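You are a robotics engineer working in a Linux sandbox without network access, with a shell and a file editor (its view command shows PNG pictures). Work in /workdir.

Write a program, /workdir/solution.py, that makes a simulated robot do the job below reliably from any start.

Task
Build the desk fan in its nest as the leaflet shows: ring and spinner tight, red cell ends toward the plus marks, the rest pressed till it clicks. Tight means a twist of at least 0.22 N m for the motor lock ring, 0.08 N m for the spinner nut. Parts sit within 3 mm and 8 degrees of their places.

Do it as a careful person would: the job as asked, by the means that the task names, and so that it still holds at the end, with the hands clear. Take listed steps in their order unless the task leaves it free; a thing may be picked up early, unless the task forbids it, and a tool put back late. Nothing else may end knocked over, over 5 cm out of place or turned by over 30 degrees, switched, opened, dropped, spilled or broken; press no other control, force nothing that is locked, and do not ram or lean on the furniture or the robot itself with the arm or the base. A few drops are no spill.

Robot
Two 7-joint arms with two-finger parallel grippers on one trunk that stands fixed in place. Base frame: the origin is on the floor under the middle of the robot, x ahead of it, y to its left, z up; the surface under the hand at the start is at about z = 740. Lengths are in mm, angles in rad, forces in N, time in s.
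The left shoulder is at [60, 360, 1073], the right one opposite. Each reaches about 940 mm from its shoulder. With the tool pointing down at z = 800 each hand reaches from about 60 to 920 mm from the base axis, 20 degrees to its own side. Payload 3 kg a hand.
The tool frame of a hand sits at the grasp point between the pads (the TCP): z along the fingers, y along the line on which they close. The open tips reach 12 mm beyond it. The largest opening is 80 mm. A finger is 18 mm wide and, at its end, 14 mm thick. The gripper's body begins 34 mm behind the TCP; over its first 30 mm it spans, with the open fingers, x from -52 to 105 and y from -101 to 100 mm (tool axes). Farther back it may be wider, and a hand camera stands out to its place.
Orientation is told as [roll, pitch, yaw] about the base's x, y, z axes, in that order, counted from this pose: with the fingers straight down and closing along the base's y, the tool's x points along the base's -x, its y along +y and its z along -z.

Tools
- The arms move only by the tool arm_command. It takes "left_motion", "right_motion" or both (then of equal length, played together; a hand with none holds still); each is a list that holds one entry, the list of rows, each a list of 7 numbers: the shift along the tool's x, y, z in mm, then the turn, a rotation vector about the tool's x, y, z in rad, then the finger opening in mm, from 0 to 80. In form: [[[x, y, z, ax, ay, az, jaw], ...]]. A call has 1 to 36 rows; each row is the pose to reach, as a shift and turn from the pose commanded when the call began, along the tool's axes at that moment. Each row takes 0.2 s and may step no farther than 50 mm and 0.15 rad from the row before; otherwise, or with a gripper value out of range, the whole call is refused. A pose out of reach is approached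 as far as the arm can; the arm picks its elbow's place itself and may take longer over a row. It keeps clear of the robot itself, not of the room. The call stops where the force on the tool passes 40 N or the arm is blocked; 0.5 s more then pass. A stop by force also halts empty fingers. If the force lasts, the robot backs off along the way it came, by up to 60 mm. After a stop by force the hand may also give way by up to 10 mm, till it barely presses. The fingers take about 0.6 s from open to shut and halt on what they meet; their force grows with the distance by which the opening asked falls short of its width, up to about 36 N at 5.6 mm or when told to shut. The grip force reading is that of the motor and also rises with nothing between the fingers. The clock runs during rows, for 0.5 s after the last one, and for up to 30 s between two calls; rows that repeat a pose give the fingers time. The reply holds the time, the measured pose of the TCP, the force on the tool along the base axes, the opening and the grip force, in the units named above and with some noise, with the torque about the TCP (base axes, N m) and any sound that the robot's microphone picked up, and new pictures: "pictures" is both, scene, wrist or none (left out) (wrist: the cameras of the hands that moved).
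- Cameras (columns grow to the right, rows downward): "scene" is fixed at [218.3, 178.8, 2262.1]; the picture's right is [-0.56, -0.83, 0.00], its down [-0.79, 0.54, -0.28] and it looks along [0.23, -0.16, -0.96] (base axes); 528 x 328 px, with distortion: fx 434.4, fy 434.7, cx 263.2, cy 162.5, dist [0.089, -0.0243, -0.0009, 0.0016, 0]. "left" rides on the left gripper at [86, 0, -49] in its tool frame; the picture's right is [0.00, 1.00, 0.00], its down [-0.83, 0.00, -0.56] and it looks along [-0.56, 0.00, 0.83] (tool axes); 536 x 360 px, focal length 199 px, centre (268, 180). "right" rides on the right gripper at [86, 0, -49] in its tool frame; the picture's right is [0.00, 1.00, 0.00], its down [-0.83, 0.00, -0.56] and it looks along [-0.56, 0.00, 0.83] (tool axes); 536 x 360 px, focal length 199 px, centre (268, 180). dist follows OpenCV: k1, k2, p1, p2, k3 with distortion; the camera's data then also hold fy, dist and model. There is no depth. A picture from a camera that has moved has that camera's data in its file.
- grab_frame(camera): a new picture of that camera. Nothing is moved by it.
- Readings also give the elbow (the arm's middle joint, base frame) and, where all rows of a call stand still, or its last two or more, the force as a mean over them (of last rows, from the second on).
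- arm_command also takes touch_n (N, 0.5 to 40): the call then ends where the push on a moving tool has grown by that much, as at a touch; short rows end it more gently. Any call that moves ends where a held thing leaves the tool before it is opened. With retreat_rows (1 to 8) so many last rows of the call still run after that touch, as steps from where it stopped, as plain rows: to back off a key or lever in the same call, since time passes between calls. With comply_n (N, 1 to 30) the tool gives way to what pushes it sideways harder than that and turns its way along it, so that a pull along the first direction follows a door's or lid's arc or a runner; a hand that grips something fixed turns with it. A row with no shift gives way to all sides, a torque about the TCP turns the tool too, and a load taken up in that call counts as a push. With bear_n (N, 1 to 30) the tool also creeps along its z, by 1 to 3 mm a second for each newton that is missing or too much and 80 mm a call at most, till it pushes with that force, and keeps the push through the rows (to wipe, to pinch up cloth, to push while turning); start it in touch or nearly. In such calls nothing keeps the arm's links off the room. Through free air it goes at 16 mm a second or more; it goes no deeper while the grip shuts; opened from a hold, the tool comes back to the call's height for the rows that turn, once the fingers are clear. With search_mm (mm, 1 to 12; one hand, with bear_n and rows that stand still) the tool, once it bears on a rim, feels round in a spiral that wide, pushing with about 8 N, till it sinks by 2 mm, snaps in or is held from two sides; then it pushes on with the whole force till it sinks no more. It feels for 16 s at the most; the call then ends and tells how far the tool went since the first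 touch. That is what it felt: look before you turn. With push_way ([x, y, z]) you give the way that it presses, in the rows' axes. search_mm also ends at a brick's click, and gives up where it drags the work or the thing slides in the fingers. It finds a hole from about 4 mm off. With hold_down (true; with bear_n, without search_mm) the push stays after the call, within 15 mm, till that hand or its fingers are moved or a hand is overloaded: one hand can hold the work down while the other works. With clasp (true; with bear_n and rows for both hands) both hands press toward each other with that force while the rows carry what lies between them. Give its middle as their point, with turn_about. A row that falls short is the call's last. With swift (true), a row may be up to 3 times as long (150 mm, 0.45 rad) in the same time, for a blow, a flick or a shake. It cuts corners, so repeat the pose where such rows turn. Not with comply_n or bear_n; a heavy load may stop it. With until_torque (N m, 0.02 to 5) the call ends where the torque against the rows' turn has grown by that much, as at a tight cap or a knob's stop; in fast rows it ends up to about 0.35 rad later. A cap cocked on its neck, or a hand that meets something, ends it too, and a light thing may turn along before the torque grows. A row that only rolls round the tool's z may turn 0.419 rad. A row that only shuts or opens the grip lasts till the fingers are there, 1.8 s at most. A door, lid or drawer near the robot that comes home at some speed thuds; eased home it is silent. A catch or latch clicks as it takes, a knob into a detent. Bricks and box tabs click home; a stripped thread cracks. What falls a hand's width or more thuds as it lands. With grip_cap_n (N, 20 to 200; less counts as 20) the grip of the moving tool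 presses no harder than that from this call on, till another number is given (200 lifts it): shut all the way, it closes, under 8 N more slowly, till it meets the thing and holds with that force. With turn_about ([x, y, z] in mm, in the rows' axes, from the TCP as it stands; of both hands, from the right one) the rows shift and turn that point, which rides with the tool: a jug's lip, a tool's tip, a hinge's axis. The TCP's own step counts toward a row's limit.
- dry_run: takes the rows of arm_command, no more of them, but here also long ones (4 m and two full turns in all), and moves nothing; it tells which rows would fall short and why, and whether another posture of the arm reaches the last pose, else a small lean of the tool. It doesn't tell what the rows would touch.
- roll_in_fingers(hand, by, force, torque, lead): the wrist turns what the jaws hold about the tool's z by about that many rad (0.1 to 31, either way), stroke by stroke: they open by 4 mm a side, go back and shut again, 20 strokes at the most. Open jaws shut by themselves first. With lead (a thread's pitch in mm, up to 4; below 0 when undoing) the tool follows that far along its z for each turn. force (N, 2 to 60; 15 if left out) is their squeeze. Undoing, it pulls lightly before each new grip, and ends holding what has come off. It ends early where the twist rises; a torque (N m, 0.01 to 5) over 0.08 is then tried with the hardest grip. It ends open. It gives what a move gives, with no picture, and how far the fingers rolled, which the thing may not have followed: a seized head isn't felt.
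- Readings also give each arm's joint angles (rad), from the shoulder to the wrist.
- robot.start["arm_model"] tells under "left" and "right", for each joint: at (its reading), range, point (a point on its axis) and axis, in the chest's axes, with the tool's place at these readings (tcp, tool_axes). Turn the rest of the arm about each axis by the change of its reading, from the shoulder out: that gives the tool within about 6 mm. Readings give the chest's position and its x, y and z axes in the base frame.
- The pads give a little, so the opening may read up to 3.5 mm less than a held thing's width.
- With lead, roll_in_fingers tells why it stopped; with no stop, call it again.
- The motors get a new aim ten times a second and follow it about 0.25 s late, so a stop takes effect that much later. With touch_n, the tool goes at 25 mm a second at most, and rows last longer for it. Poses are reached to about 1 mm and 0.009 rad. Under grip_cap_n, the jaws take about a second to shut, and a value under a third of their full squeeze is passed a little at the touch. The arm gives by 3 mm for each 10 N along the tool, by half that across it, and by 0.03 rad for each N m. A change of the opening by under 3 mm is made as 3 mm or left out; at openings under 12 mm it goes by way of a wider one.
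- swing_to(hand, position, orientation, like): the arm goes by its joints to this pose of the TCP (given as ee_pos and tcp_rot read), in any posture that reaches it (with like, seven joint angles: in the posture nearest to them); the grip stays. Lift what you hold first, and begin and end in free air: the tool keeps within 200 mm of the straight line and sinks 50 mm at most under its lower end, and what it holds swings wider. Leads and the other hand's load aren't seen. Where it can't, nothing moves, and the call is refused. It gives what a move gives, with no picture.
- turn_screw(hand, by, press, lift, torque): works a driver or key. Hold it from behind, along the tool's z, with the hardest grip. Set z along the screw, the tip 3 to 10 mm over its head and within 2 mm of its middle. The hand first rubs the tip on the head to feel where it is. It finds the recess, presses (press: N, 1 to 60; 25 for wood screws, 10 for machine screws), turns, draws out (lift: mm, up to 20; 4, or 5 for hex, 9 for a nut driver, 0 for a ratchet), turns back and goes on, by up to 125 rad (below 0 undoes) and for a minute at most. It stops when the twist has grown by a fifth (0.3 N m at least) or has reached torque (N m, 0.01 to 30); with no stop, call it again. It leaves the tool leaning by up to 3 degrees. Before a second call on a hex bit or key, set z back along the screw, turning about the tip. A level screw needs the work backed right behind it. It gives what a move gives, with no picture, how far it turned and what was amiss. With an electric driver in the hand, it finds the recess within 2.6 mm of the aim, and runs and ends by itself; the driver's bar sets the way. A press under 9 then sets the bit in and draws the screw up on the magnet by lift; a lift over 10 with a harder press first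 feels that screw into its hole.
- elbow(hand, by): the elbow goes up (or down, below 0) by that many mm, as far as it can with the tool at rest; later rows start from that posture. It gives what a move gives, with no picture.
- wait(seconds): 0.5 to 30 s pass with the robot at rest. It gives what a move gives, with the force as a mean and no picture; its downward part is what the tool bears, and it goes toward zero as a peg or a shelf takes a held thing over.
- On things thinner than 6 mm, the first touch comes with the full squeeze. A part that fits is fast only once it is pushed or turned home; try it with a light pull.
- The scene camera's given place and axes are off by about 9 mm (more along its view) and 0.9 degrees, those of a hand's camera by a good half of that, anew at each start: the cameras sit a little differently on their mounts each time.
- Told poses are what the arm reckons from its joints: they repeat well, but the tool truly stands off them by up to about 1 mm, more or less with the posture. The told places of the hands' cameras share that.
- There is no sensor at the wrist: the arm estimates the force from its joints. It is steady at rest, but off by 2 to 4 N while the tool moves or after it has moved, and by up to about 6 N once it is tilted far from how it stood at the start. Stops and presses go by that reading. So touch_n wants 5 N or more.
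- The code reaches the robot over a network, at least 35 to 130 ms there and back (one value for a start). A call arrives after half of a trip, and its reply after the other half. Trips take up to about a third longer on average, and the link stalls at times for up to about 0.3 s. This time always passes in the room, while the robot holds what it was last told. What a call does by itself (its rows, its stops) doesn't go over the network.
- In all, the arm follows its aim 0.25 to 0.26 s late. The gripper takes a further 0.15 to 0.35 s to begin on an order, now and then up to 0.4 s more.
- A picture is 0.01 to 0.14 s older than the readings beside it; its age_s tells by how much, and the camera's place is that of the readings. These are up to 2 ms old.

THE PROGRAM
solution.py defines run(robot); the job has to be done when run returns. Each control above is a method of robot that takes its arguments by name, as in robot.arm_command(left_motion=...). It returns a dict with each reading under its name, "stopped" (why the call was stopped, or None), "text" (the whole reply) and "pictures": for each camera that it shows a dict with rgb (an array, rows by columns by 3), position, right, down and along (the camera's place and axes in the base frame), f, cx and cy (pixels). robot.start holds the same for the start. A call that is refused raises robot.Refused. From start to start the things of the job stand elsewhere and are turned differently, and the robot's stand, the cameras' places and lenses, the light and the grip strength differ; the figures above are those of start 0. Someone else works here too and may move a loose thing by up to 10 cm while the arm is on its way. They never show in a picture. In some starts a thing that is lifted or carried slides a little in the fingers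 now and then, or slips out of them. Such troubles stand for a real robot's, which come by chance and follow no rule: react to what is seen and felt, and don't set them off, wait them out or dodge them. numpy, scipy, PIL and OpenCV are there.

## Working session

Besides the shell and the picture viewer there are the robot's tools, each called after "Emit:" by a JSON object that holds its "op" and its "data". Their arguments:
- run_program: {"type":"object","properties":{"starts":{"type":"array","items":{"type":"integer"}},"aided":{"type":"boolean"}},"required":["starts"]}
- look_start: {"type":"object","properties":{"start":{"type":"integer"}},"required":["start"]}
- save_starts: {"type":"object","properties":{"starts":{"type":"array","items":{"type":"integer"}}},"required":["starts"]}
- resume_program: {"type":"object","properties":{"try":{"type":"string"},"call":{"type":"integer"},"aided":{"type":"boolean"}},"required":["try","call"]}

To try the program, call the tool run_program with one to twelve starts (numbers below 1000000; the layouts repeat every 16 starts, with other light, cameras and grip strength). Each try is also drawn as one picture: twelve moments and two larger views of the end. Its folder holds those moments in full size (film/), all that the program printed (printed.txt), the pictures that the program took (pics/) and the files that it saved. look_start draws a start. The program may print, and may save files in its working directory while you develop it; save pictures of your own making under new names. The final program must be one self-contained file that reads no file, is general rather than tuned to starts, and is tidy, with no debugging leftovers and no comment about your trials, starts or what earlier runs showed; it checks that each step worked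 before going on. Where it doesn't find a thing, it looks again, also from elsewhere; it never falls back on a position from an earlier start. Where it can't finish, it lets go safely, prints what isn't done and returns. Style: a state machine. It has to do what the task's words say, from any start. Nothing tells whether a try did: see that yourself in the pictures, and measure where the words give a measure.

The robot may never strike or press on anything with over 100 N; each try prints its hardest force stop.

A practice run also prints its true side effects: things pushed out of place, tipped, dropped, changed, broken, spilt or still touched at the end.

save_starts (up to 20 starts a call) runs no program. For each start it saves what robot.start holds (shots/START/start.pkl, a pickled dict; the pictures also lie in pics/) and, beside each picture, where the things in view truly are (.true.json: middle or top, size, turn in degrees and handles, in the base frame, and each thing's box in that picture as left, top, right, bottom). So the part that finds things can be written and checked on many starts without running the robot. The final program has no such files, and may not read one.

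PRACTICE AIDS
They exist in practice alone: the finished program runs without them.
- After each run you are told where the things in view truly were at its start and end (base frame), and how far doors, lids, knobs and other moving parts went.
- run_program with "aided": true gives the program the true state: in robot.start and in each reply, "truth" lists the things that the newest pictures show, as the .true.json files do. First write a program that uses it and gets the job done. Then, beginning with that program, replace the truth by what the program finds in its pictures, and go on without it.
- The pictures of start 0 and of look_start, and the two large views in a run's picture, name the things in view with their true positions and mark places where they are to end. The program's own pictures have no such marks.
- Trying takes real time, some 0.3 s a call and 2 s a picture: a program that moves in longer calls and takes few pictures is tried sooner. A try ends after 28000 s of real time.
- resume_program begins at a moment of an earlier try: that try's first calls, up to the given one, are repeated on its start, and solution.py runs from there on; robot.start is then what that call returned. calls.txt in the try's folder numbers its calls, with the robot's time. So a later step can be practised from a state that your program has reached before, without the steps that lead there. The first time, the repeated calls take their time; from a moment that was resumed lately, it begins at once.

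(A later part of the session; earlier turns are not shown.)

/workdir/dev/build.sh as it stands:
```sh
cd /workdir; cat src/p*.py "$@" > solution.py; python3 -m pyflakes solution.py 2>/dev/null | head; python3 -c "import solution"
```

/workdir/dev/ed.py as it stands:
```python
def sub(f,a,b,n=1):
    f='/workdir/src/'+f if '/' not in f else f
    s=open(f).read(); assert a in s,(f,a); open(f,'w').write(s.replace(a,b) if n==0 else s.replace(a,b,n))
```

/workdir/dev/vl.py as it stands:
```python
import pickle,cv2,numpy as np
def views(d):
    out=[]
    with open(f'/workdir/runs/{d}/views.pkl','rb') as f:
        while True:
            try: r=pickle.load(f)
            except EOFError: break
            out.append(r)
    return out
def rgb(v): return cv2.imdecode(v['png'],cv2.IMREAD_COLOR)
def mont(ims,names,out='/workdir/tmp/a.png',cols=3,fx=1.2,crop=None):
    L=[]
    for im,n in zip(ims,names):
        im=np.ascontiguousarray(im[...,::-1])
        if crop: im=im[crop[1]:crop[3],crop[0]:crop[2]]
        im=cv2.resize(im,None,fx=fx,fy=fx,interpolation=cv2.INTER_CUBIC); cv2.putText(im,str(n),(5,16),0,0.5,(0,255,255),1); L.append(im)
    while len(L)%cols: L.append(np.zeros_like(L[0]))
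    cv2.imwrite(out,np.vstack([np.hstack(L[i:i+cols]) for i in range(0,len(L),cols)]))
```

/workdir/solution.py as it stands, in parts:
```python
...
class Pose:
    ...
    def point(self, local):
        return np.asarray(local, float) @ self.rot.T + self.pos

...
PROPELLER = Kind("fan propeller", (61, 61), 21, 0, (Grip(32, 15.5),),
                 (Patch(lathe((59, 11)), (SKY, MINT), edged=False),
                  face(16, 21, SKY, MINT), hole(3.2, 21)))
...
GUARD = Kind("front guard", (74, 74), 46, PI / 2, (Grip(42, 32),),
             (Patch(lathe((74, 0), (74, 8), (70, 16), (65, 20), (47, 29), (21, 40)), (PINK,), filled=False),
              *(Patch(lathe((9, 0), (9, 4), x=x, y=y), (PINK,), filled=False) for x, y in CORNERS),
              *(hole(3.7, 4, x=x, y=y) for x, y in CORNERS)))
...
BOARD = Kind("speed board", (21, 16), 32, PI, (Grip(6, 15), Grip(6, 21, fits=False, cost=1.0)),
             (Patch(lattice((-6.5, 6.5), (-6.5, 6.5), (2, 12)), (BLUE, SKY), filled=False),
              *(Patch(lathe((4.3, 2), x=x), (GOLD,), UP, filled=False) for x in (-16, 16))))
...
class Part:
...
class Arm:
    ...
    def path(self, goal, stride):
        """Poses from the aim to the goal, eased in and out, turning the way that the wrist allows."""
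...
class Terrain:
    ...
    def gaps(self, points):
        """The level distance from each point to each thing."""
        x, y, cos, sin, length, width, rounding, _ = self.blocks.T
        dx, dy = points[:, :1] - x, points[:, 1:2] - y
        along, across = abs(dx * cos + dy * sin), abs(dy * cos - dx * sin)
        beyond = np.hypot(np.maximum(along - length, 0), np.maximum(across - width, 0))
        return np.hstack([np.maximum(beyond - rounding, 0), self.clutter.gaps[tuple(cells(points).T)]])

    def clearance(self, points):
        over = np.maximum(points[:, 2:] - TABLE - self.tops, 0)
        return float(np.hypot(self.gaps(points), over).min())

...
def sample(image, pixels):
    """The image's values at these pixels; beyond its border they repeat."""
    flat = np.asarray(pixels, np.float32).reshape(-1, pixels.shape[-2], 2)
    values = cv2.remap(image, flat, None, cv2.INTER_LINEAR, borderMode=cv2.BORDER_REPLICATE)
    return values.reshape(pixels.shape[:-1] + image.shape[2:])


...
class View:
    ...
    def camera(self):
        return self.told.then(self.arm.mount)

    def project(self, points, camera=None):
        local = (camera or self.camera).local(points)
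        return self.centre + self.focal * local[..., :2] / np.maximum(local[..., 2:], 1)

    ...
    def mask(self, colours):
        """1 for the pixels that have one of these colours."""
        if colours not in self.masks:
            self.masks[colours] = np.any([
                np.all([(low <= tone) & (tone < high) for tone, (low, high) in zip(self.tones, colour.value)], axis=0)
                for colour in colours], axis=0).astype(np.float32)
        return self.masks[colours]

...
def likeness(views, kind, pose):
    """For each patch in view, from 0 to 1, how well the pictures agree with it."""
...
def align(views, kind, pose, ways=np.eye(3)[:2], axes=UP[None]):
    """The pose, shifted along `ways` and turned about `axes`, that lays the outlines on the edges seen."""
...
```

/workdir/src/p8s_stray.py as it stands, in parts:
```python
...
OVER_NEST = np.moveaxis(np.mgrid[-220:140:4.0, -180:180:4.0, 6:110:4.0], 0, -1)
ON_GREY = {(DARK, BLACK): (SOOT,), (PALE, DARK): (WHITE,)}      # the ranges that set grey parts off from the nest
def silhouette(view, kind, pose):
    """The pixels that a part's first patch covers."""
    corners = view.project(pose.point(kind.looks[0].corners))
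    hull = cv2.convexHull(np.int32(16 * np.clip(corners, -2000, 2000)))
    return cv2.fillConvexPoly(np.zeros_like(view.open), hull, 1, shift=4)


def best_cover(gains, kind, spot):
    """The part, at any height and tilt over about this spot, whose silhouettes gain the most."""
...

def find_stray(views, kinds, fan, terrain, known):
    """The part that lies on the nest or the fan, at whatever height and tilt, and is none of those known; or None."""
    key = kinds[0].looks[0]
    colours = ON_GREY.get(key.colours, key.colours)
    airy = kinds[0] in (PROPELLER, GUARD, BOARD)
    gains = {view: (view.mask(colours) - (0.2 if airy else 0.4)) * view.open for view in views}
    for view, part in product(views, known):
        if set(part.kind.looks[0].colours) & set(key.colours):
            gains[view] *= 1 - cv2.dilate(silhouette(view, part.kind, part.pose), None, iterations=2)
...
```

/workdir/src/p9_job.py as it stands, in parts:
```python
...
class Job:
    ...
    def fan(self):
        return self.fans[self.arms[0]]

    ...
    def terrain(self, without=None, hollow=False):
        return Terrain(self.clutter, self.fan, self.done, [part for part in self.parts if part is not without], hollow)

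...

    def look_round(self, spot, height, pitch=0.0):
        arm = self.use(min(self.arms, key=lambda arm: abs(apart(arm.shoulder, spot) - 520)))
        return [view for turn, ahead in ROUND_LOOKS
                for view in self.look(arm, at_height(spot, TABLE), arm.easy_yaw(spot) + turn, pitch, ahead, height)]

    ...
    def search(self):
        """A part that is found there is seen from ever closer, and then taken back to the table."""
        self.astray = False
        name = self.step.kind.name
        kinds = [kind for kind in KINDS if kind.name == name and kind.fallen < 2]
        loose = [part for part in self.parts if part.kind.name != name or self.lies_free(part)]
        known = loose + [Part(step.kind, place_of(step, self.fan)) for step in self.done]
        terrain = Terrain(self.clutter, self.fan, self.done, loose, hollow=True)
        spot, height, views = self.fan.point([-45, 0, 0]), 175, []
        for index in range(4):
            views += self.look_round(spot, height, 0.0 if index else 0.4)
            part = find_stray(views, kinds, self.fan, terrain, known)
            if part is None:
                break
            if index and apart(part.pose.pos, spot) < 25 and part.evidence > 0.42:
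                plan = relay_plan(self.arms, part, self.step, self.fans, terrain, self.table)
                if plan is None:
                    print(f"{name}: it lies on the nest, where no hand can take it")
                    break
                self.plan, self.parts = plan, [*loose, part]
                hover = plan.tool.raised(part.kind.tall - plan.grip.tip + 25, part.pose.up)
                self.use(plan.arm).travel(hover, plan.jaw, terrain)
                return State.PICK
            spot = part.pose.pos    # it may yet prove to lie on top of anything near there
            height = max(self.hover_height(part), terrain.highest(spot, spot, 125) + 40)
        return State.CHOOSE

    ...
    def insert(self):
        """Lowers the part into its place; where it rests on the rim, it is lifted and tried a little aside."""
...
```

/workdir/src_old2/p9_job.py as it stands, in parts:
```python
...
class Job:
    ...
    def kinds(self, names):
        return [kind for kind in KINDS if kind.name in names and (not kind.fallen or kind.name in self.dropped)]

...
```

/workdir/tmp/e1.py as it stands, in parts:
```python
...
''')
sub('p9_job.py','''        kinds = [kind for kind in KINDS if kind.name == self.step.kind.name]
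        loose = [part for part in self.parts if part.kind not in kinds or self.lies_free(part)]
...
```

```bash
cd /workdir && cat dev/ed.py && cat tmp/par.sh && cp src/p8s_stray.py tmp/p8s_v2.txt && cat > tmp/e5.py <<'EOF'
import sys
sys.path.insert(0,'dev')
from ed import sub
old = open('src/p8s_stray.py').read()
i = old.index('def find_stray(')
new = old[:i] + '''def likely_spots(gains, key, fan, terrain):
    """The points over the nest that most views show in the patch's colours, the likeliest first."""
    space = fan.point(OVER_NEST)
    votes = [sample(gain - 0.3 * (1 - view.open), view.project(space)) for view, gain in gains.items()]
    votes = np.sort(votes, axis=0)[len(gains) // 3:].sum(axis=0)    # the fan may hide a point in some views
    size = np.ptp(key.corners[:, :2], axis=0).min() / 16
    votes = ndimage.gaussian_filter(votes, size) - ndimage.gaussian_filter(np.maximum(votes, 0), 3 * size)
    floor = (terrain.tops * (terrain.gaps(space[:, :, 0].reshape(-1, 3)) == 0)).max(axis=1)
    votes *= OVER_NEST[..., 2] > floor.reshape(*space.shape[:2], 1)
    peaks = (votes == ndimage.maximum_filter(votes, (7, 7, 15))) & (votes > 0)
    return space[peaks][np.argsort(-votes[peaks])[:8]]


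def find_stray(views, kinds, fan, terrain, known):
    """The part that lies on the nest or the fan, at whatever height and tilt, and is none of those known; or None."""
    if not views:
        return None
    key = kinds[0].looks[0]
    colours = ON_GREY.get(key.colours, key.colours)
    airy = kinds[0] in (PROPELLER, GUARD, BOARD)
    gains = {view: (view.mask(colours) - (0.2 if airy else 0.4)) * view.open for view in views}
    for view, part in product(views, known):
        if set(part.kind.looks[0].colours) & set(key.colours):
            gains[view] *= 1 - cv2.dilate(silhouette(view, part.kind, part.pose), None, iterations=2)
    found = []
    for spot in likely_spots(gains, key, fan, terrain):
        clear = [view for view in views if terrain.clearance(np.linspace(spot, view.camera.pos, 40)[4:]) > 0]
        clear = clear if len(clear) > 2 else views
        part = max((best_cover({view: gains[view] for view in clear}, kind, spot) for kind in kinds),
                   key=lambda part: part.evidence)
        seen = replace(part.kind, looks=(replace(part.kind.looks[0], colours=colours), *part.kind.looks[1:]))
        pose = align(clear, seen, part.pose, np.eye(3), np.eye(3))
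        if terrain.clearance(pose.point(seen.looks[0].corners.mean(axis=0, keepdims=True))) > 0:
            found.append(Part(part.kind, pose, likeness(clear, seen, pose)[0]))
    return max((part for part in found if part.evidence > 0.3), key=lambda part: part.evidence, default=None)


'''
open('src/p8s_stray.py','w').write(new)
sub('p9_job.py','''        """A part that is found there is seen from ever closer, and then taken back to the table."""
''','''        """A part that lies on the nest or the fan is seen from ever closer, and then taken back to the table."""
''')
sub('p9_job.py','''    def look_round(self, spot, height, pitch=0.0):
''','''    def look_round(self, spot, height, pitch=0.0):
        """Pictures of a spot from all the sides that the handier arm can reach."""
''')
EOF
python3 tmp/e5.py && tail -c 300 tmp/p8s_v2.txt | cat -A | tail -4 && sh dev/build.sh && awk 'length>120' solution.py && wc -l solution.py && sed -n 1,330p solution.py
```

```text
def sub(f,a,b,n=1):
    f='/workdir/src/'+f if '/' not in f else f
    s=open(f).read(); assert a in s,(f,a); open(f,'w').write(s.replace(a,b) if n==0 else s.replace(a,b,n))
cd /workdir; m=$1; shift
python3 tmp/t_st3.py $m 0 2 "$@" > tmp/o1.txt 2>&1 & python3 tmp/t_st3.py $m 1 2 "$@" > tmp/o2.txt 2>&1; wait; cat tmp/o1.txt tmp/o2.txt | sort -k2,3
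            found.append(Part(part.kind, pose, likeness(clear, seen, pose)[0]))$
    return max((part for part in found if part.evidence > 0.3), key=lambda part: part.evidence, default=None)$
$
$
1800 solution.py
"""Builds the desk fan in its nest, step by step as the leaflet shows.

Lengths are in mm, angles in rad.  Heights named `tall`, `tip`, `seat` and the like count from
the table top; poses are in the robot's base frame.
"""
from contextlib import suppress
from dataclasses import dataclass, replace
from enum import Enum, auto
from functools import cached_property
from itertools import permutations, product

import cv2
import numpy as np
from scipy import ndimage
from scipy.optimize import differential_evolution, least_squares
from scipy.spatial.transform import Rotation

PI = np.pi
UP = np.array([0.0, 0.0, 1.0])
TABLE = 740.0


class Setback(Exception):
    """A step did not go as meant; the job looks afresh and tries again."""


def spin(angle):
    """Rotation about the vertical."""
    c, s = np.cos(angle), np.sin(angle)
    return np.array([[c, -s, 0.0], [s, c, 0.0], [0.0, 0.0, 1.0]])


def heading(angle):
    return np.array([np.cos(angle), np.sin(angle), 0.0])


def wrap(angle, period=2 * PI):
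    return (angle + period / 2) % period - period / 2


def at_height(point, z):
    return np.array([point[0], point[1], z], float)


def apart(a, b):
    """Distance on the table."""
    return float(np.hypot(a[0] - b[0], a[1] - b[1]))


def lattice(xs, ys, zs):
    return np.array(list(product(np.atleast_1d(xs), np.atleast_1d(ys), np.atleast_1d(zs))), float)


def lathe(*profile, x=0.0, y=0.0):
    """Circles round an upright axis, each given by its radius and height."""
    turns = np.arange(32) * PI / 16
    return np.array([(x + r * np.cos(turn), y + r * np.sin(turn), z) for r, z in profile for turn in turns])


@dataclass(frozen=True)
class Pose:
    """Place and axes of a thing; a part's origin is the middle of its underside."""
    pos: np.ndarray
    rot: np.ndarray

    @property
    def yaw(self):
        return float(np.arctan2(self.rot[1, 0], self.rot[0, 0]))

    @property
    def up(self):
        return self.rot[:, 2]

    def point(self, local):
        return np.asarray(local, float) @ self.rot.T + self.pos

    def local(self, point):
        return (np.asarray(point, float) - self.pos) @ self.rot

    def then(self, other):
        return Pose(self.point(other.pos), self.rot @ other.rot)

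    def inverse(self):
        return Pose(-self.pos @ self.rot, self.rot.T)

    def raised(self, by, way=UP):
        return Pose(self.pos + by * way, self.rot)

    def turned(self, rotation, about):
        """The pose after a turn, given as a rotation vector, about a point."""
        rot = Rotation.from_rotvec(rotation).as_matrix()
        return Pose(about + rot @ (self.pos - about), rot @ self.rot)


# ---------------------------------------------------------------------------------------------
# The kit
# ---------------------------------------------------------------------------------------------

class Colour(Enum):
    """Ranges of log(red / green), of log(blue / green), and of brightness over the table's."""
    GREEN = (-1.8, -0.27), (-0.6, -0.115), (0, 2.2)
    TEAL = (-1.8, -0.3), (-0.115, -0.005), (0, 9)
    SKY = (-0.8, -0.25), (-0.005, 0.2), (0.5, 9)
    BLUE = (-2.5, -0.15), (0.2, 2), (0, 9)
    MINT = (-0.3, -0.1), (-0.115, 0.12), (1.45, 9)
    PINK = (0.14, 0.68), (-0.08, 0.22), (0, 9)
    RED = (0.68, 3), (-0.2, 0.7), (0, 9)
    ORANGE = (0.3, 1.5), (-3, -0.2), (0, 9)
    GOLD = (-0.22, 0.3), (-3, -0.2), (0, 9)
    BLACK = (-1.8, 0.17), (-0.6, 0.25), (0, 0.5)
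    DARK = (-0.27, 0.14), (-0.2, 0.25), (0, 1.65)
    PALE = (-0.25, 0.14), (-0.2, 0.2), (1.45, 9)
    SOOT = (-0.27, 0.14), (-0.2, 0.25), (0, 1.0)
    WHITE = (-0.25, 0.14), (-0.2, 0.2), (1.85, 9)


GREEN, TEAL, SKY, BLUE, MINT, PINK, RED, ORANGE, GOLD, BLACK, DARK, PALE, SOOT, WHITE = Colour


@dataclass(frozen=True, eq=False)
class Patch:
    """A convex piece of a part that stands out in pictures."""
    corners: np.ndarray
    colours: tuple = ()     # none for a hole, which is darker than what is round it
    facing: tuple = None    # the side from which a flat piece is seen
    filled: bool = True     # whether it has these colours throughout
    edged: bool = True      # whether they end at its outline


def face(radius, z, *colours):
    return Patch(lathe((radius, z)), colours, UP, edged=False)


def hole(radius, z, facing=UP, x=0.0, y=0.0):
    return Patch(lathe((radius, z), x=x, y=y), facing=facing, filled=False)


@dataclass(frozen=True)
class Grip:
    """A way to take a part."""
    width: float            # between the pads
    tip: float              # height of the fingertips over the part's underside
    flats: float = None     # tool yaw, from the part's own, that closes on its sides; None is any
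    along: tuple = (0.0,)   # how far from its middle the TCP may be, across the closing line
    fits: bool = True       # whether the part can be fitted from this grip, or only moved
    cost: float = 0.0
    skew: float = 0.0       # the pads come askew by this angle and turn the part as they shut


@dataclass(frozen=True, eq=False)
class Kind:
    """A kind of part as it rests on the table."""
    name: str
    half: tuple             # half length and half width of its footprint
    tall: float
    symmetry: float         # it is the same after this turn; 0 if it is round
    grips: tuple
    looks: tuple            # its patches; it is sought by the first
    fallen: int = 0         # quarter turns that it lies from upright

    @property
    def radius(self):
        return float(np.hypot(*self.half)) if self.half[0] != self.half[1] else self.half[0] + 22 * (self is GUARD)


def round_grips(width, tip):
    """The usual grip on a round part, and those for one that stands close to something."""
    return (Grip(width, tip), Grip(width, tip, along=(-4.0, 4.0), cost=1.0),
            Grip(width, tip + 4.5, along=(0.0, -4.0, 4.0), fits=False, cost=1.5))


def threaded_grips(width, tip, higher):
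    return Grip(width, tip), Grip(width, higher, along=(0.0, -4.0, 4.0), fits=False, cost=1.0)


def lying(profile):
    """A turned shape with its axis along x, resting on its side."""
    return lathe(*profile)[:, [2, 1, 0]] + max(r for r, _ in profile) * UP


FOOT = -124.0               # the middle of the fan's foot, in x from its hub
CORNERS = tuple(product((61.5, -61.5), repeat=2))
MOTOR_CAN = np.clip(lathe((17, 0), (17, 25)), (-14, -17, 0), (14, 17, 25))
MOTOR_BUSH = Patch(lathe((5, 25), (5, 29)), (GOLD,), filled=False)

MOTOR = Kind("fan motor", (14, 17), 58, PI,
             (Grip(28, 17, PI / 2), Grip(34, 17, 0.0, fits=False), Grip(6, 40, fits=False, cost=1.0)),
             (Patch(MOTOR_CAN[32:], (PALE, GOLD, DARK), UP), MOTOR_BUSH))
RING = Kind("motor lock ring", (26.5, 26.5), 20, 0, threaded_grips(52.5, 6, 12),
            (Patch(lathe((26.3, 0), (26.3, 20)), (DARK, BLACK)), hole(8.3, 20), hole(22.5, 0, -UP)))
PROPELLER = Kind("fan propeller", (61, 61), 21, 0, (Grip(32, 15.5),),
                 (Patch(lathe((50, 3), (59, 11), (50, 19)), (SKY, MINT), edged=False),
                  face(16, 21, SKY, MINT), hole(3.2, 21)))
NUT = Kind("spinner nut", (13, 13), 14, 0, threaded_grips(26, 4, 8),
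           (Patch(lathe((12.8, 0), (12.8, 12), (11.5, 14)), (ORANGE, GOLD)), hole(3.3, 0, -UP)))
GUARD = Kind("front guard", (74, 74), 46, PI / 2, (Grip(42, 32),),
             (Patch(lathe((74, 0), (74, 8), (70, 16), (65, 20), (47, 29), (21, 40)), (PINK,), filled=False),
              *(Patch(lathe((9, 0), (9, 4), x=x, y=y), (PINK,), filled=False) for x, y in CORNERS),
              *(hole(3.7, 4, x=x, y=y) for x, y in CORNERS)))
CAP = Kind("retaining cap", (8, 8), 13, 0, round_grips(16, 3),
           (Patch(lathe((8, 0), (8, 12), (7.2, 13)), (DARK, BLACK)), face(5, 13, DARK, PALE), hole(3.5, 0, -UP)))
CENTRE_CAP = Kind("centre cap", (15, 15), 9.5, 0, round_grips(30, 2.5)[:2],
                  (Patch(lathe((15, 0), (15, 7), (13.5, 9.5)), (PALE, DARK), filled=False),
                   face(9, 9.5, PALE), hole(10.5, 9.5), hole(4.5, 0, -UP)))
CELL = Kind("battery cell", (32.5, 9), 18, 2 * PI,
            (Grip(18, 6, 0.0), Grip(18, 6, 0.0, (0.0, -12.0, 12.0, -22.0, 22.0), False),
             Grip(65, 5, PI / 2, fits=False, cost=1.0),
             *(Grip(18, 6, 0.0, (0.0, -12.0, 12.0), False, 3.0, skew) for skew in (-0.45, 0.45))),
            (Patch(lying(((9, -32.5), (9, 31.5))), (BLUE, SKY, PINK, RED)),
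             Patch(lying(((9, 22), (9, 31.5))), (PINK, RED), filled=False)))
BOARD = Kind("speed board", (21, 16), 32, PI, (Grip(6, 15), Grip(6, 21, fits=False, cost=1.0)),
             (Patch(lattice((-6.5, 6.5), (-6.5, 6.5), (2, 12)), (BLUE, SKY), filled=False),
              *(Patch(lathe((4.3, 2), x=x), (GOLD,), UP, filled=False) for x in (-16, 16))))
COVER = Kind("foot cover", (100, 24), 20, PI,
             (Grip(48, 13, 0.0, (68.0,)), Grip(48, 10, 0.0, (0.0, -30.0, 30.0, -62.0, 62.0), False)),
             (Patch(lattice((-99.8, 99.8), (-23.8, 23.8), (0, 20)), (PINK,)), hole(4, 20)))
KNOB = Kind("speed knob", (12, 12), 15, 0, round_grips(24, 4),
            (Patch(lathe((11.8, 0), (11.8, 13.5), (10.8, 15)), (TEAL, MINT)), hole(3.2, 0, -UP)))
HOLDER = Kind("cell holder", (36, 26), 10, PI, (), (Patch(lattice((-36, 36), (-26, 26), (0, 6)), (DARK, BLACK)),))


def toppled(kind, quarters, roll=0.0, looks=None):
    """A part as it rests after quarter turns that first bring its top toward x."""
    looks = looks or [patch for patch in kind.looks if patch.edged]
    rot = Rotation.from_rotvec([0, quarters * PI / 2, 0]).as_matrix() @ spin(roll)
    body = looks[0].corners @ rot.T
    low, high = body.min(axis=0), body.max(axis=0)
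    pose = Pose(-at_height((low + high) / 2, low[2]), rot)
    looks = tuple(replace(patch, corners=pose.point(patch.corners),
                          facing=None if patch.facing is None else rot @ patch.facing) for patch in looks)
    half, tall = np.round((high - low)[:2] / 2, 1), high[2] - low[2]
    grip = Grip(2 * half[1], max(2.0, tall / 2 - 7), 0.0 if quarters == 1 else None, fits=False)
    grips = grip, replace(grip, tip=grip.tip + 3, cost=2.0)
    if quarters == 1 and kind is not MOTOR:     # by its ends, for one that has rolled against something
        grips += Grip(2 * half[0], max(3.0, tall - 20), PI / 2, fits=False, cost=1.0),
    return Kind(kind.name, tuple(half), tall, 2 * PI if quarters == 1 else 0, grips, looks, quarters)


MOTOR_SIDE = (Patch(MOTOR_CAN, (PALE, DARK), edged=False),     # its ends and its underside mirror the table
              Patch(MOTOR_CAN, (PALE, DARK), filled=False), MOTOR_BUSH,
              Patch(lathe((3, 29), (3, 58)), (PALE, DARK), filled=False))
KINDS = (MOTOR, RING, PROPELLER, NUT, GUARD, CAP, CENTRE_CAP, CELL, BOARD, COVER, KNOB, HOLDER,
         *(toppled(MOTOR, 1, roll, MOTOR_SIDE) for roll in (0, PI / 2)),
         *(toppled(kind, quarters) for kind in (RING, NUT, CAP, CENTRE_CAP, KNOB) for quarters in (1, 2)))


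@dataclass(eq=False)
class Part:
    kind: Kind
    pose: Pose
    evidence: float = 1.0

    @property
    def droop(self):
        """How far its rim hangs below its middle."""
        return self.kind.radius * np.linalg.norm(self.pose.up[:2])

    def covers(self, point, margin):
        offset = abs(self.pose.local(point)[:2])
        if self.kind.half[0] == self.kind.half[1]:
            return np.linalg.norm(offset) < self.kind.half[0] + margin
        return all(offset < np.add(self.kind.half, margin))


# ---------------------------------------------------------------------------------------------
# The leaflet's steps
# ---------------------------------------------------------------------------------------------

@dataclass(frozen=True, eq=False)
class Step:
    """One part and its place in the body's frame: origin under the hub, foot toward -x."""
    kind: Kind
    place: tuple
    rim: float              # height of the part's underside when it rests on the rim of its place
    seat: float             # ... and when it is home
    turn: float = 0.0
    entry: float = 2.5      # it has found its way in once it has sunk so far below the rim
    push: float = 12.0      # the force with which it is put in
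    press: float = 20.0     # ... and the most with which it is pressed home
    click: bool = False     # whether it is held by a catch
    thread: tuple = None    # pitch, tightening torque in N m, squeeze in N
    lean: float = 0.0       # the hand turns it so far about its own length, to keep off the guard
    shy: float = 0.0        # it comes down on a slant, from so far before its place, to pass the neck
    swings: bool = False    # it is held near one end, so it may swing in the fingers
    straddle: float = 0.0   # the opening of the fingers that press it, to either side of a shaft
    beside: float = 0.0     # ... or how far from its middle they press, along the foot

    @property
    def inside(self):
        """The height over its seat below which the part has found its way in."""
        return self.rim - self.entry - self.seat


STEPS = (
    Step(MOTOR, (0, 0), 23, 9, PI / 2),
    Step(RING, (0, 0), 23, 16, push=6, press=8, thread=(2, 0.3, 30), straddle=22),
    Step(PROPELLER, (0, 0), 67, 38, straddle=13),
    Step(NUT, (0, 0), 67, 59, push=5, press=8, thread=(1, 0.12, 20)),
    Step(GUARD, (0, 0), 59, 46),
    # More force on a corner, or this much on a cap that has not slid down its post, would tip the body.
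    *(Step(CAP, corner, 59, 50, entry=6.5, push=11.5, press=13, click=True) for corner in CORNERS),
    Step(CENTRE_CAP, (0, 0), 92, 87, push=14, click=True),
    *(Step(CELL, (FOOT, y), 24, 10, -PI / 2, push=6, press=22, click=True, lean=0.14) for y in (-59, 59)),
    Step(BOARD, (FOOT, 0), 22, 15, PI / 2),
    Step(COVER, (FOOT - 0.4, 0), 29, 16, PI / 2, push=8, press=30, click=True, shy=3, swings=True, beside=22),
    Step(KNOB, (FOOT, 0), 47, 37, push=14, press=25, click=True),
)


# ---------------------------------------------------------------------------------------------
# The arms
# ---------------------------------------------------------------------------------------------

TOOL_DOWN = np.diag([-1.0, 1.0, -1.0])
TIP = 12.0                  # the fingertips reach so far beyond the TCP
LET_GO = 7.5                # the fingers open by so much to leave a part in its place
TRAVEL = TABLE + 150        # an empty hand passes over everything on the table at this height


def tool_at(pos, yaw, pitch=0.0):
    """A tool pose; a positive pitch raises the camera's side of the hand."""
    c, s = np.cos(pitch), np.sin(pitch)
    return Pose(np.asarray(pos, float), spin(yaw) @ np.array([[c, 0, s], [0, 1, 0], [-s, 0, c]]) @ TOOL_DOWN)


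def tool_yaw(tool):
    return float(np.arctan2(-tool.rot[0, 1], tool.rot[1, 1]))


def tool_pitch(tool):
```

```bash
cd /workdir && sed -n 330,830p solution.py
```

```text
def tool_pitch(tool):
    return float(np.arctan2(tool.rot[2, 0], -tool.rot[2, 2]))


def alike(one, other, angle):
    """Whether two poses differ by less than this turn."""
    return np.trace(one.rot.T @ other.rot) > 1 + 2 * np.cos(angle)


class Link:
    """The robot and its latest reply."""

    def __init__(self, robot):
        self.robot = robot
        self.reply = robot.start
        self.clicks = 0

    def call(self, control, **arguments):
        try:
            self.reply = getattr(self.robot, control)(**arguments)
        except self.robot.Refused as refusal:
            raise Setback(f"{control} was refused: {refusal}") from None
        heard = str(self.reply.get("heard", ""))
        self.clicks += ("snap" in heard or "click" in heard) - ("pop" in heard)
        return self.reply["stopped"] or ""


class Arm:
    def __init__(self, link, side):
        self.link, self.side = link, side
        self.sign = 1 if side == "left" else -1
        self.shoulder = np.add(link.reply["chest position"], link.reply["arm_model"][side]["point"][0])
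        self.aim = self.pose    # the pose that was last commanded, as far as it is known
        self.jaw = 80.0
        self.perch = np.array([400, 560 * self.sign, TABLE + 310])      # where it is parked
        self.parked = False
        self.failures = 0       # in the present step; they make the other hand the better choice
        self.home = link.reply[f"{side}_joint angles"]
        self.mount = Pose(np.zeros(3), np.eye(3))   # its camera's true pose, from the told one
        self.white = np.ones(3, np.float32)         # the tint in which that camera shows grey

    def reading(self, name):
        return np.array(self.link.reply[f"{self.side}_{name}"], float)

    @property
    def pose(self):
        return Pose(self.pos, Rotation.from_euler("xyz", self.reading("tcp_rot")).as_matrix() @ TOOL_DOWN)

    @property
    def pos(self):
        return self.reading("ee_pos")

    @property
    def opening(self):
        return float(self.reading("grip_width"))

    @property
    def twisted(self):
        """Whether the upper arm has wound itself round, which leaves the shoulder little range."""
        return abs(self.reading("joint angles")[2]) > 1.4

    def azimuth(self, pos):
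        return np.arctan2(pos[1] - self.shoulder[1], pos[0] - self.shoulder[0])

    def easy_yaw(self, pos):
        """The tool's yaw at which the last joint stands in the middle of its range."""
        return self.azimuth(pos) - self.sign * PI / 4

    def wrist_turn(self, tool):
        return wrap(tool_yaw(tool) - self.easy_yaw(tool.pos))

    def turn_to(self, tool):
        """How far the wrist has to turn from the aim; its joint tells which way round it is wound."""
        wound = self.sign * (self.reading("joint angles")[6] + PI / 4)
        return self.wrist_turn(tool) - wound - wrap(self.wrist_turn(self.aim) - wound)

    def strain(self, tool):
        """0 for an easy pose, more toward the arm's limits, infinite beyond them."""
        axis = tool.rot[:, 2]
        to_shoulder = self.shoulder - (tool.pos - 207 * axis)
        along = to_shoulder @ axis
        stretch = np.hypot(along, np.linalg.norm(to_shoulder - along * axis) - 88)
        turn = abs(self.wrist_turn(tool))
        if not 250 < stretch < 708 or turn > 2.6:
            return np.inf
        return max(0, stretch - 680) / 15 + max(0, 290 - stretch) / 20 + 2 * max(0, turn - 2.0)

    def path(self, goal, stride):
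        """Poses from the aim to the goal, eased in and out, turning the way that the wrist allows."""
        start = self.aim
        turn = self.turn_to(goal) + self.azimuth(goal.pos) - self.azimuth(start.pos)
        lean = Rotation.from_matrix(start.rot.T @ spin(-turn) @ goal.rot).as_rotvec()
        need = max(np.linalg.norm(goal.pos - start.pos) / stride, (abs(turn) + np.linalg.norm(lean)) / 0.14)
        count = max(1, int(np.ceil(need)))
        pace = np.ones(count) if count < 3 else np.r_[0.35, 0.7, np.ones(count - 2), 0.7, 0.35]
        return [Pose(start.pos + (goal.pos - start.pos) * share,
                     spin(turn * share) @ start.rot @ Rotation.from_rotvec(lean * share).as_matrix())
                for share in np.cumsum(pace) / pace.sum()]

    def call(self, control, **arguments):
        self.parked = False
        stopped = self.link.call(control, **arguments)
        if stopped or control != "arm_command":
            self.aim = self.pose
        if "left the tool" in stopped:
            raise Setback("the part slipped out of the fingers")
        return stopped

    def play(self, poses, look=False, **options):
        steps = [self.aim.inverse().then(pose) for pose in poses]
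        rows = [[*map(float, np.r_[step.pos, Rotation.from_matrix(step.rot).as_rotvec()]), float(self.jaw)]
                for step in steps]
        if look:
            options["pictures"] = "wrist"
        stopped = self.call("arm_command", **{f"{self.side}_motion": [rows]}, **options)
        if not stopped:
            # The arm ends up to a millimetre off its aim, so a small gap is only partly believed.
            aim, pose = poses[-1], self.pose
            gap, twist = pose.pos - aim.pos, Rotation.from_matrix(aim.rot.T @ pose.rot).as_rotvec()
            trust = 1.0 if np.linalg.norm(gap) > 2 or np.linalg.norm(twist) > 0.02 else 0.3
            self.aim = Pose(aim.pos + trust * gap, aim.rot @ Rotation.from_rotvec(trust * twist).as_matrix())
        return stopped

    def move(self, goal, jaw=None, stride=45.0, look=False, touch=None):
        """Moves in a straight line; with `touch`, tells whether it ended at one."""
        if jaw is not None:
            self.jaw = min(jaw, 80.0)
        options = {"touch_n": touch} if touch else {}
        for _ in range(4):
            poses = self.path(goal, stride)
            count = min(len(poses), 20 if abs(self.turn_to(goal)) > 1.6 else 35)
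            last = count == len(poses)
            stopped = self.play(poses[:count] + poses[-1:] * (look and last), look and last, **options)
            if stopped and not touch:
                raise Setback(f"the {self.side} hand was stopped: {stopped}")
            if stopped or last and np.linalg.norm(self.pos - goal.pos) < 6 and alike(self.pose, goal, 0.06):
                return bool(stopped)
        raise Setback(f"the {self.side} hand does not get where it should")

    def lift(self, by, stride=25.0):
        self.move(self.aim.raised(by), stride=stride)

    def rise(self, z, stride=45.0):
        if self.aim.pos[2] < z - 1:
            self.lift(z - self.aim.pos[2], stride)

    def travel(self, goal, jaw, terrain, look=False):
        """Takes the empty hand to a pose, by way of free air unless it is near and the way is clear."""
        if (apart(goal.pos, self.pos) > 90 or not alike(self.aim, goal, 0.32)
                or any(terrain.crowding(*stance) > 2 for stance in product(self.path(goal, 10), (self.jaw, jaw)))):
            self.rise(TRAVEL)
            if goal.pos[2] < TRAVEL - 5:
                self.move(goal.raised(TRAVEL - goal.pos[2]), jaw)
        self.move(goal, jaw, look=look)

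    def grip(self, jaw):
        self.jaw = min(jaw, 80.0)
        self.play([self.aim] * 3)

    def bear(self, force, rows, look=False):
        """Pushes straight down with this force."""
        way = [float(v) for v in -UP @ self.aim.rot]
        self.play([self.aim] * rows, look, bear_n=force, push_way=way)
        self.aim = self.aim.raised(self.pos[2] - self.aim.pos[2])

    def withdraw(self):
        """Lets go, rises to free air and takes an easy posture there."""
        if self.twisted or not self.parked:
            self.grip(self.opening + LET_GO)
            with suppress(Setback):     # a joint may be at its end; the swing frees it
                self.park()
            if self.pos[2] < TRAVEL - 65:
                raise Setback(f"the {self.side} hand does not get clear of the table")
            self.call("swing_to", hand=self.side, position=self.perch.tolist(), orientation=[0, 0, 0], like=self.home)
            self.parked = True

    def park(self):
        if not self.parked:
            self.rise(TRAVEL + 40)
            self.move(tool_at(self.perch, 0.0), jaw=80)
            self.parked = True


# ---------------------------------------------------------------------------------------------
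# The map's grid
# ---------------------------------------------------------------------------------------------

CELL_SIZE = 2.5
MAP_CORNER = np.array([150.0, -800.0])
MAP_SHAPE = (400, 680)


def cells(points):
    index = np.rint((np.asarray(points)[..., :2] - MAP_CORNER) / CELL_SIZE).astype(int)
    return np.clip(index, 0, np.array(MAP_SHAPE) - 1)


def cell_point(index):
    return np.insert(np.asarray(index) * CELL_SIZE + MAP_CORNER, 2, TABLE, axis=-1)


GRID = cell_point(np.moveaxis(np.indices(MAP_SHAPE), 0, -1))


# ---------------------------------------------------------------------------------------------
# Room for the hand
# ---------------------------------------------------------------------------------------------

HAND_BODY = np.vstack([
    lattice(np.linspace(-19, 19, 5), np.linspace(-100, 100, 21), -35),
    lattice((-23, 23), np.linspace(-103, 103, 21), (-42, -53, -64, -75)),
    lattice((-53, -42, -31), np.linspace(-20, 20, 5), (-47, -62, -77)),
    lattice(np.linspace(30, 104, 9), np.linspace(-18, 18, 5), -44),
    lattice(114, (-18, 0, 18), -68),
    lathe((55, -110), (55, -200))[::2], lathe((94, -122))])
FINGER = np.vstack([lattice((-9, -3, 3, 9), (0, 7, 14), TIP), lattice((-9, 0, 9), (15,), -4),
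                    lattice((-10, 0, 10), (20,), -14), lattice((-11, 0, 11), (26,), -25)])


def finger_points(jaw):
    finger = FINGER + [0, jaw / 2, 0]
    return np.vstack([finger, finger * [1, -1, 1]])


def post(radius, tall, x=0.0, y=0.0):
    return (x, y, 0, 0, radius, tall)


def slab(x0, x1, half_width, tall, y=0.0):
    return ((x0 + x1) / 2, y, (x1 - x0) / 2, half_width, 0, tall)


DOME = ((74.5, 8), (72, 14), (69, 18), (64, 22), (56, 26), (47, 30), (35, 33), (21.5, 40), (4, 46))


def bulk(kind):
    """A part as upright blocks: x, y, half length, half width, rounding, height."""
    if kind is GUARD:
        return [*(post(*ring) for ring in DOME), *(post(10, 4, x, y) for x, y in CORNERS)]
    if kind is MOTOR:
        return [slab(-14, 14, 17, 25), post(5, 58)]
    if kind is BOARD:
        return [slab(-21, 21, 16, 12), post(3, 32)]
    if kind.half[0] == kind.half[1]:
        return [post(kind.half[0], kind.tall)]
    return [slab(-kind.half[0], kind.half[0], kind.half[1], kind.tall)]


def fan_bulk(done, hollow):
    """The nest and the fan, as far as the steps `done` have built it; its basket may count as solid."""
    basket = [post(26, 23), *(post(7, z + 4, x, y) for x, y, z in lathe((68, 42), (56, 18)))]
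    blocks = [slab(-165, 70, 115, 6), slab(FOOT - 24, FOOT + 24, 100, 16), slab(FOOT - 12, FOOT + 12, 12, 26, -88),
              slab(FOOT - 12, FOOT + 12, 12, 26, 88), slab(FOOT + 25, -66, 19, 40),
              *(basket if hollow else [post(74.5, 46)]),
              *(slab(-158, -90, 10, 15, y) for y in (-72, 72)), slab(FOOT - 10, FOOT + 10, 110, 15),
              *(post(10, 46, x, y) for x, y in CORNERS), *(post(3.5, 59, x, y) for x, y in CORNERS)]
    for step in done:
        if step.kind is GUARD:
            blocks += [(*block[:5], block[5] + step.seat) for block in bulk(GUARD)]
        elif step.kind is CELL:
            blocks.append(slab(FOOT - 9, FOOT + 9, 32.5, step.seat + CELL.tall, step.place[1]))
        elif step.kind is COVER:
            blocks.append(slab(FOOT - 24, FOOT + 24, 100, step.seat + COVER.tall))
        else:
            radius = 3 if step.kind in (MOTOR, BOARD) else step.kind.half[0]
            blocks.append(post(radius, step.seat + step.kind.tall, *step.place))
    return blocks


class Clutter:
    """Things that are no part of the kit, as layers: their tops, and each cell's distance from them."""

    def __init__(self, heights=np.zeros(MAP_SHAPE)):
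        levels = (0, 14, 30, 45, 60, 78, 98, 118, 145, 175, 205, 240, 270)
        layers = [(top, heights > floor) for floor, top in zip(levels, levels[1:]) if (heights > floor).any()]
        self.tops = [top for top, _ in layers]
        self.gaps = np.zeros((*MAP_SHAPE, len(layers)), np.float32)
        for index, (_, layer) in enumerate(layers):
            self.gaps[..., index] = ndimage.distance_transform_edt(~layer) * CELL_SIZE


class Terrain:
    """What stands on the table."""

    def __init__(self, clutter, fan, done, parts, hollow=False):
        self.clutter = clutter
        rows = []
        for pose, blocks in [(fan, fan_bulk(done, hollow))] + [(part.pose, bulk(part.kind)) for part in parts]:
            for x, y, *shape in blocks:
                rows.append([*pose.point([x, y, 0])[:2], np.cos(pose.yaw), np.sin(pose.yaw), *shape])
        self.blocks = np.array(rows)
        self.tops = np.r_[self.blocks[:, 7], clutter.tops]

    def gaps(self, points):
        """The level distance from each point to each thing."""
        x, y, cos, sin, length, width, rounding, _ = self.blocks.T
        dx, dy = points[:, :1] - x, points[:, 1:2] - y
        along, across = abs(dx * cos + dy * sin), abs(dy * cos - dx * sin)
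        beyond = np.hypot(np.maximum(along - length, 0), np.maximum(across - width, 0))
        return np.hstack([np.maximum(beyond - rounding, 0), self.clutter.gaps[tuple(cells(points).T)]])

    def clearance(self, points):
        over = np.maximum(points[:, 2:] - TABLE - self.tops, 0)
        return float(np.hypot(self.gaps(points), over).min())

    def crowding(self, tool, jaw=None):
        """0 for a hand with room round it, more for a tight spot, infinite if it would touch."""
        points = tool.point(HAND_BODY)
        body = min(self.clearance(points), points[:, 2].min() - TABLE)
        fingers = np.inf if jaw is None else self.clearance(tool.point(finger_points(jaw)))
        if body < 2 or fingers < 1.5:
            return np.inf
        return 5 * max(0, 1 - body / 14) ** 2 + 4 * max(0, 1 - fingers / 7) ** 2

    def highest(self, start, end, radius):
        """The top of whatever lies within `radius` of a line."""
        near = self.gaps(np.linspace(start, end, 60)).min(axis=0) < radius
        return float(self.tops[near].max(initial=0))


# ---------------------------------------------------------------------------------------------
# Choosing grips
# ---------------------------------------------------------------------------------------------

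@dataclass
class Plan:
    """How a hand takes a part, and where it puts it: in its place, or down for another grip."""
    arm: Arm
    part: Part
    grip: Grip
    tool: Pose
    jaw: float
    cost: float
    goal: Pose = None
    final: bool = True

    def moved_to(self, pose):
        """The tool's pose with the part at this one."""
        squared = self.part.pose.turned(self.grip.skew * self.part.pose.up, self.tool.pos)
        return pose.then(squared.inverse().then(self.tool))


PITCHES = (0.0, -0.13, 0.13, -0.24, 0.26, 0.45, 0.65)
TIPPING = (-0.5, 0.85)      # the farthest that the hand can pitch with its fingertips on the table
TURNS = wrap(np.arange(24) * PI / 12)


def effort(arm, tool):
    """The strain of coming down to a pose."""
    return arm.strain(tool) + arm.strain(tool.raised(50))


def picks(arms, part, terrain, pitches=PITCHES, fitting=False):
    """The ways in which a part can be taken, easiest first."""
    found = []
    for grip in part.kind.grips:
        if fitting and not grip.fits:
            continue
        yaws = TURNS if grip.flats is None else grip.flats + grip.skew + np.array([0, PI])
        span = grip.width + 25 * abs(grip.skew)
        for pitch in pitches:
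            lift = grip.tip + TIP * np.cos(pitch) + 9 * abs(np.sin(pitch))
            for yaw, along in ((yaw, along) for yaw in yaws for along in grip.along):
                tool = part.pose.then(tool_at(lift * UP + along * heading(yaw - grip.skew), yaw, pitch))
                efforts = [effort(arm, tool) for arm in arms]
                if min(efforts) == np.inf:
                    continue
                jaw = min(80.0, span + 16)
                crowding = terrain.crowding(tool, jaw)
                if crowding > 0:
                    crowding, jaw = min((crowding, jaw), (terrain.crowding(tool, span + 8) + 0.5, span + 8))
                cost = crowding + grip.cost + 8 * abs(pitch) + abs(along) / 60
                found += [Plan(arm, part, grip, tool, jaw, cost + extra + arm.failures ** 2 / 4)
                          for arm, extra in zip(arms, efforts) if cost + extra < np.inf]
    return sorted(found, key=lambda plan: plan.cost)


def place_of(step, fan, turn=0.0):
    return fan.then(Pose(np.array([*step.place, step.seat]), spin(step.turn + turn)))


def stance_cost(plan, step, tool, terrain):
    """How well a tool pose suits a step."""
    cost = effort(plan.arm, tool) + (1.0 if step.thread else 0.2) * abs(plan.arm.wrist_turn(tool))
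    if cost == np.inf:
        return cost
    if step.place == (0, 0):
        return cost + terrain.crowding(tool)
    return cost + 0.5 * terrain.crowding(tool.raised(6 if step.lean else 0), plan.grip.width + LET_GO)


def fitting_plan(arms, part, step, fans, terrain):
    """The easiest way to take the part straight to its place, or None."""
    kind, best, stances = part.kind, None, {}
    turns = np.arange(0, 2 * PI - 0.01, kind.symmetry) if kind.symmetry else TURNS
    for pick in picks(arms, part, terrain, PITCHES[:1 if step.thread else 5], fitting=True):
        if best and pick.cost > best.cost:
            break
        arm, fan = pick.arm, fans[pick.arm]
        for turn in turns:
            goal = place_of(step, fan, turn)
            goal = goal.turned(-step.lean * fan.rot[:, 1], goal.pos + kind.tall / 2 * UP)
            end = pick.moved_to(goal)
            key = (arm, *np.round(end.rot[:, 0], 2), *np.round(end.pos / 3))
            if key not in stances:
                stances[key] = stance_cost(pick, step, end, terrain)
            cost = pick.cost + stances[key] + 0.15 * abs(arm.wrist_turn(end) - arm.wrist_turn(pick.tool))
            if cost < (best.cost if best else np.inf):
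                best = replace(pick, goal=goal, cost=cost)
    return best


def righting_plan(arms, part, terrain):
    """The easiest way to tip a fallen part most of a quarter turn toward upright, or None."""
    ways = []
    for pick in picks(arms, part, terrain, TIPPING):
        end = tool_at(pick.tool.pos, tool_yaw(pick.tool), sum(TIPPING) - tool_pitch(pick.tool))
        goal = end.then(pick.tool.inverse().then(part.pose))
        drop = TABLE - np.vstack([end.point(FINGER), goal.point(part.kind.looks[0].corners)])[:, 2].min()
        cost = pick.cost + effort(pick.arm, end.raised(drop)) + terrain.crowding(end.raised(drop), pick.jaw)
        if cost < np.inf and (part.kind.fallen == 2 or goal.rot[2, 0] > 0.5):
            ways.append(replace(pick, goal=goal.raised(drop), cost=cost, final=False))
    return min(ways, key=lambda way: way.cost, default=None)


def onward_plan(arms, part, step, fans, terrain):
    return righting_plan(arms, part, terrain) if part.kind.fallen else fitting_plan(arms, part, step, fans, terrain)


def free_spots(arms, part, terrain, table):
    """Places on the table with room for the part and the hand, best first."""
    spots = cell_point(np.argwhere(table[::8, ::8] > part.kind.radius + 30) * 8)
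    room = terrain.gaps(spots).min(axis=1) - part.kind.radius
    ranked = []
    for spot, spare in zip(spots[room > 15], room[room > 15]):
        strain = min(arm.strain(tool_at(spot + 20 * UP, arm.azimuth(spot))) for arm in arms)
        if strain < np.inf:
            ranked.append((strain + apart(spot, part.pose.pos) / 400 + max(0, 90 - spare) / 30, spot))
    return sorted(ranked, key=lambda entry: entry[0])


def relay_plan(arms, part, step, fans, terrain, table):
    """A way to move the part to a free spot from where it can be taken to its place, or None."""
    kind = part.kind
    options = picks(arms, part, terrain)
    options = [pick for arm in arms for pick in [pick for pick in options if pick.arm is arm][:6]]
    places = {arm: place_of(step, fans[arm]).pos + 25 * UP for arm in arms}
    fitters = [arm for arm in arms if arm.strain(tool_at(places[arm], arm.azimuth(places[arm]))) < 2] or arms
    best, tried = None, 0
    for spot_cost, spot in free_spots(fitters, part, terrain, table):
        if not options or tried == 30 or best and (tried >= 4 or spot_cost > best.cost):
            break
        ways = []
        for pick, turn in ((pick, turn) for pick in options for turn in TURNS[::2]):
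            goal = Pose(spot, spin(part.pose.yaw + turn))
            end = pick.moved_to(goal)
            cost = pick.cost + spot_cost + effort(pick.arm, end) + 0.15 * abs(turn)
            if cost < np.inf:
                cost += terrain.crowding(end, min(80.0, pick.grip.width + 16))
                ways.append(replace(pick, goal=goal, cost=cost, final=False))
        onward = {}
        for way in sorted(ways, key=lambda way: way.cost):
            if way.cost >= (best.cost if best else np.inf):
                break
            key = round(way.goal.yaw, 2) if kind.symmetry else 0
            if key not in onward:
                onward[key] = onward_plan(fitters, Part(kind, way.goal), step, fans, terrain)
                if onward[key] and way.cost + onward[key].cost < (best.cost if best else np.inf):
                    best = replace(way, cost=way.cost + onward[key].cost)
        tried += bool(onward)
    return best


def best_plan(arms, part, step, fans, terrain, table):
    """The part goes straight to its place, unless it is much easier by way of a free spot."""
    plan = onward_plan(arms, part, step, fans, terrain)
    if plan is None or plan.cost > 7:
        relay = relay_plan(arms, part, step, fans, terrain, table)
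        if relay and (plan is None or relay.cost + 4 < plan.cost):
            return relay
    return plan


def pressing_pose(arm, spot, yaws, terrain):
    """The easiest pose in which the fingertips, or their lower edge, lie on a spot."""
    tools = []
    for yaw, pitch in product(yaws, PITCHES[:5]):
        rot = tool_at(spot, yaw, pitch).rot
        tools.append(Pose(spot - rot @ [-8 * np.sign(pitch), 0, TIP], rot))
    return min(tools, key=lambda tool: effort(arm, tool) + terrain.crowding(tool) + 12 * abs(tool_pitch(tool))
               + 0.2 * abs(arm.turn_to(tool)))


# ---------------------------------------------------------------------------------------------
# Pictures
# ---------------------------------------------------------------------------------------------

def sample(image, pixels):
    """The image's values at these pixels; beyond its border they repeat."""
    flat = np.asarray(pixels, np.float32).reshape(-1, pixels.shape[-2], 2)
    values = cv2.remap(image, flat, None, cv2.INTER_LINEAR, borderMode=cv2.BORDER_REPLICATE)
```

```bash
cd /workdir && cat > tmp/unused.py <<'EOF'
import ast,re,builtins,symtable
src=open('solution.py').read()
t=ast.parse(src)
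defs=set()
for n in ast.walk(t):
    if isinstance(n,(ast.FunctionDef,ast.ClassDef)): defs.add(n.name)
    if isinstance(n,(ast.Import,ast.ImportFrom)):
        for a in n.names: defs.add(a.asname or a.name)
for n in t.body:
    if isinstance(n,ast.Assign):
        for x in ast.walk(n.targets[0]):
            if isinstance(x,ast.Name): defs.add(x.id)
for d in sorted(defs):
    c=len(re.findall(r'\b'+re.escape(d)+r'\b',src))
    if c<2: print('once:',d)
# undefined globals
st=symtable.symtable(src,'s','exec')
g={s.get_name() for s in st.get_symbols() if s.is_assigned() or s.is_imported() or s.is_namespace()}
def walk(tb):
    for s in tb.get_symbols():
        if s.is_global() and s.is_referenced() and s.get_name() not in g and not hasattr(builtins,s.get_name()):
            print('undefined',s.get_name(),tb.get_name())
        if tb.get_type()=='function' and s.is_local() and s.is_assigned() and not s.is_referenced() and not s.get_name().startswith(('_','.')):
            used=any(s.get_name() in [q.get_name() for q in c.get_symbols()] for c in tb.get_children())
            if not used: print('unused local',s.get_name(),tb.get_name())
    for c in tb.get_children(): walk(c)
walk(st)
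EOF
python3 tmp/unused.py; grep -n -i -E "open\(|pickle|truth|debug|trial|imwrite|start [0-9]|run [0-9]" solution.py; head -30 tmp/t_st3.py
```

```text
once: approach
once: choose
once: inspect
once: locate
once: measure
once: recover
once: screw
once: search
once: take_out
unused local turns lathe
unused local cost picks
unused local places relay_plan
unused local arm relay_plan
unused local x template
unused local y template
unused local body misses
unused local mount misses
unused local nearest find_parts
unused local ground find_parts
unused local airy find_stray
unused local names survey
unused local filled measure
import sys; sys.path.insert(0,'/workdir/dev'); sys.path.insert(0,'/workdir/tmp')
from off import *
import t_stray as T
cv2.setNumThreads(1); np.set_printoptions(suppress=True)
def cases():
    for i,(d,k,t,loc,g) in enumerate(T.cases):
        if loc[2]<0 or 'motor' == t['name'][-5:]: continue
        fan,known=T.known_of(k,g,t,d)
        yield f'{i}',d,t,g['coarse'],g['fine'],fan,known,T.terrain_of(k,fan,d)
    for d in [r for r in RUNS if r[:3] in ('037','038','039')]:
        R=[r for r in _views(d) if r['tag'].startswith('search')]; seen=set()
        groups=[]
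        for r in R:
            if groups and r['ncall']-groups[-1][-1]['ncall']<6: groups[-1].append(r)
            else: groups.append([r])
        for g in groups:
            k=g[0]['ndone']
            if k in seen: continue
            seen.add(k); fan=S.Pose(*g[0]['fan']); name=S.STEPS[k].kind.name; done=list(S.STEPS[:k])
            inst=[S.Part(s.kind,S.place_of(s,fan)) for s in done]
            U={(u['name'],round(u['centre'][0]/8),round(u['centre'][1]/8)):u for r in g[:6] for u in r['truth'] if u['name'] in KIND}
            ts=[u for u in U.values() if u['name']==name and not any(S.apart(u['centre'],p.pose.pos)<3 and p.kind.name==name for p in inst)]
            if not ts: continue
            t=min(ts,key=lambda u:S.apart(u['centre'],fan.point([-45,0,0])))
            loose=[S.Part(KIND[u['name']],true_pose(u)) for u in U.values() if u is not t and S.apart(u['centre'],t['centre'])>3 and u['foot_top_z'][0]<742]
            yield f'{d[:3]}_{d[9:]}_{k}',d,t,g[:6],g[6:12],fan,loose+inst,S.Terrain(S.Clutter(),fan,done,loose,True)
from vl import views as _views
if __name__=='__main__':
  which=sys.argv[1]; part,parts=int(sys.argv[2]),int(sys.argv[3]); ids=sys.argv[4:]
  for n,(i,d,t,co,fi,fan,known,terrain) in enumerate(cases()):
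```

```bash
cd /workdir && timeout 500 sh tmp/par.sh f 0 1 2 3 4 5 2>&1 | tail -12; sh dev/build.sh; cp solution.py tmp/clean_041.py; python3 -c "import ast;ast.parse(open('solution.py').read())"
```

```text
2         an propeller  [-4.  6. 42.] tilt 25 1s | 0 [ 1.4  0.7 -1.1] tilt 25 ev 0.72 OK
5         an propeller  [  63. -109.   30.] tilt 26 1s | 0 [-3.8 -0.3  0. ] tilt 25 ev 0.67 OK
1         or lock ring  [ 32. -46.  55.] tilt 8 2s | 0 [-0.3 -1.9 -1.3] tilt 7 ev 0.71 OK
4         or lock ring  [-82. -81.  24.] tilt 162 2s | 0 [ 0.1 -0.3 -1. ] tilt 20 ev 0.67 OK
```

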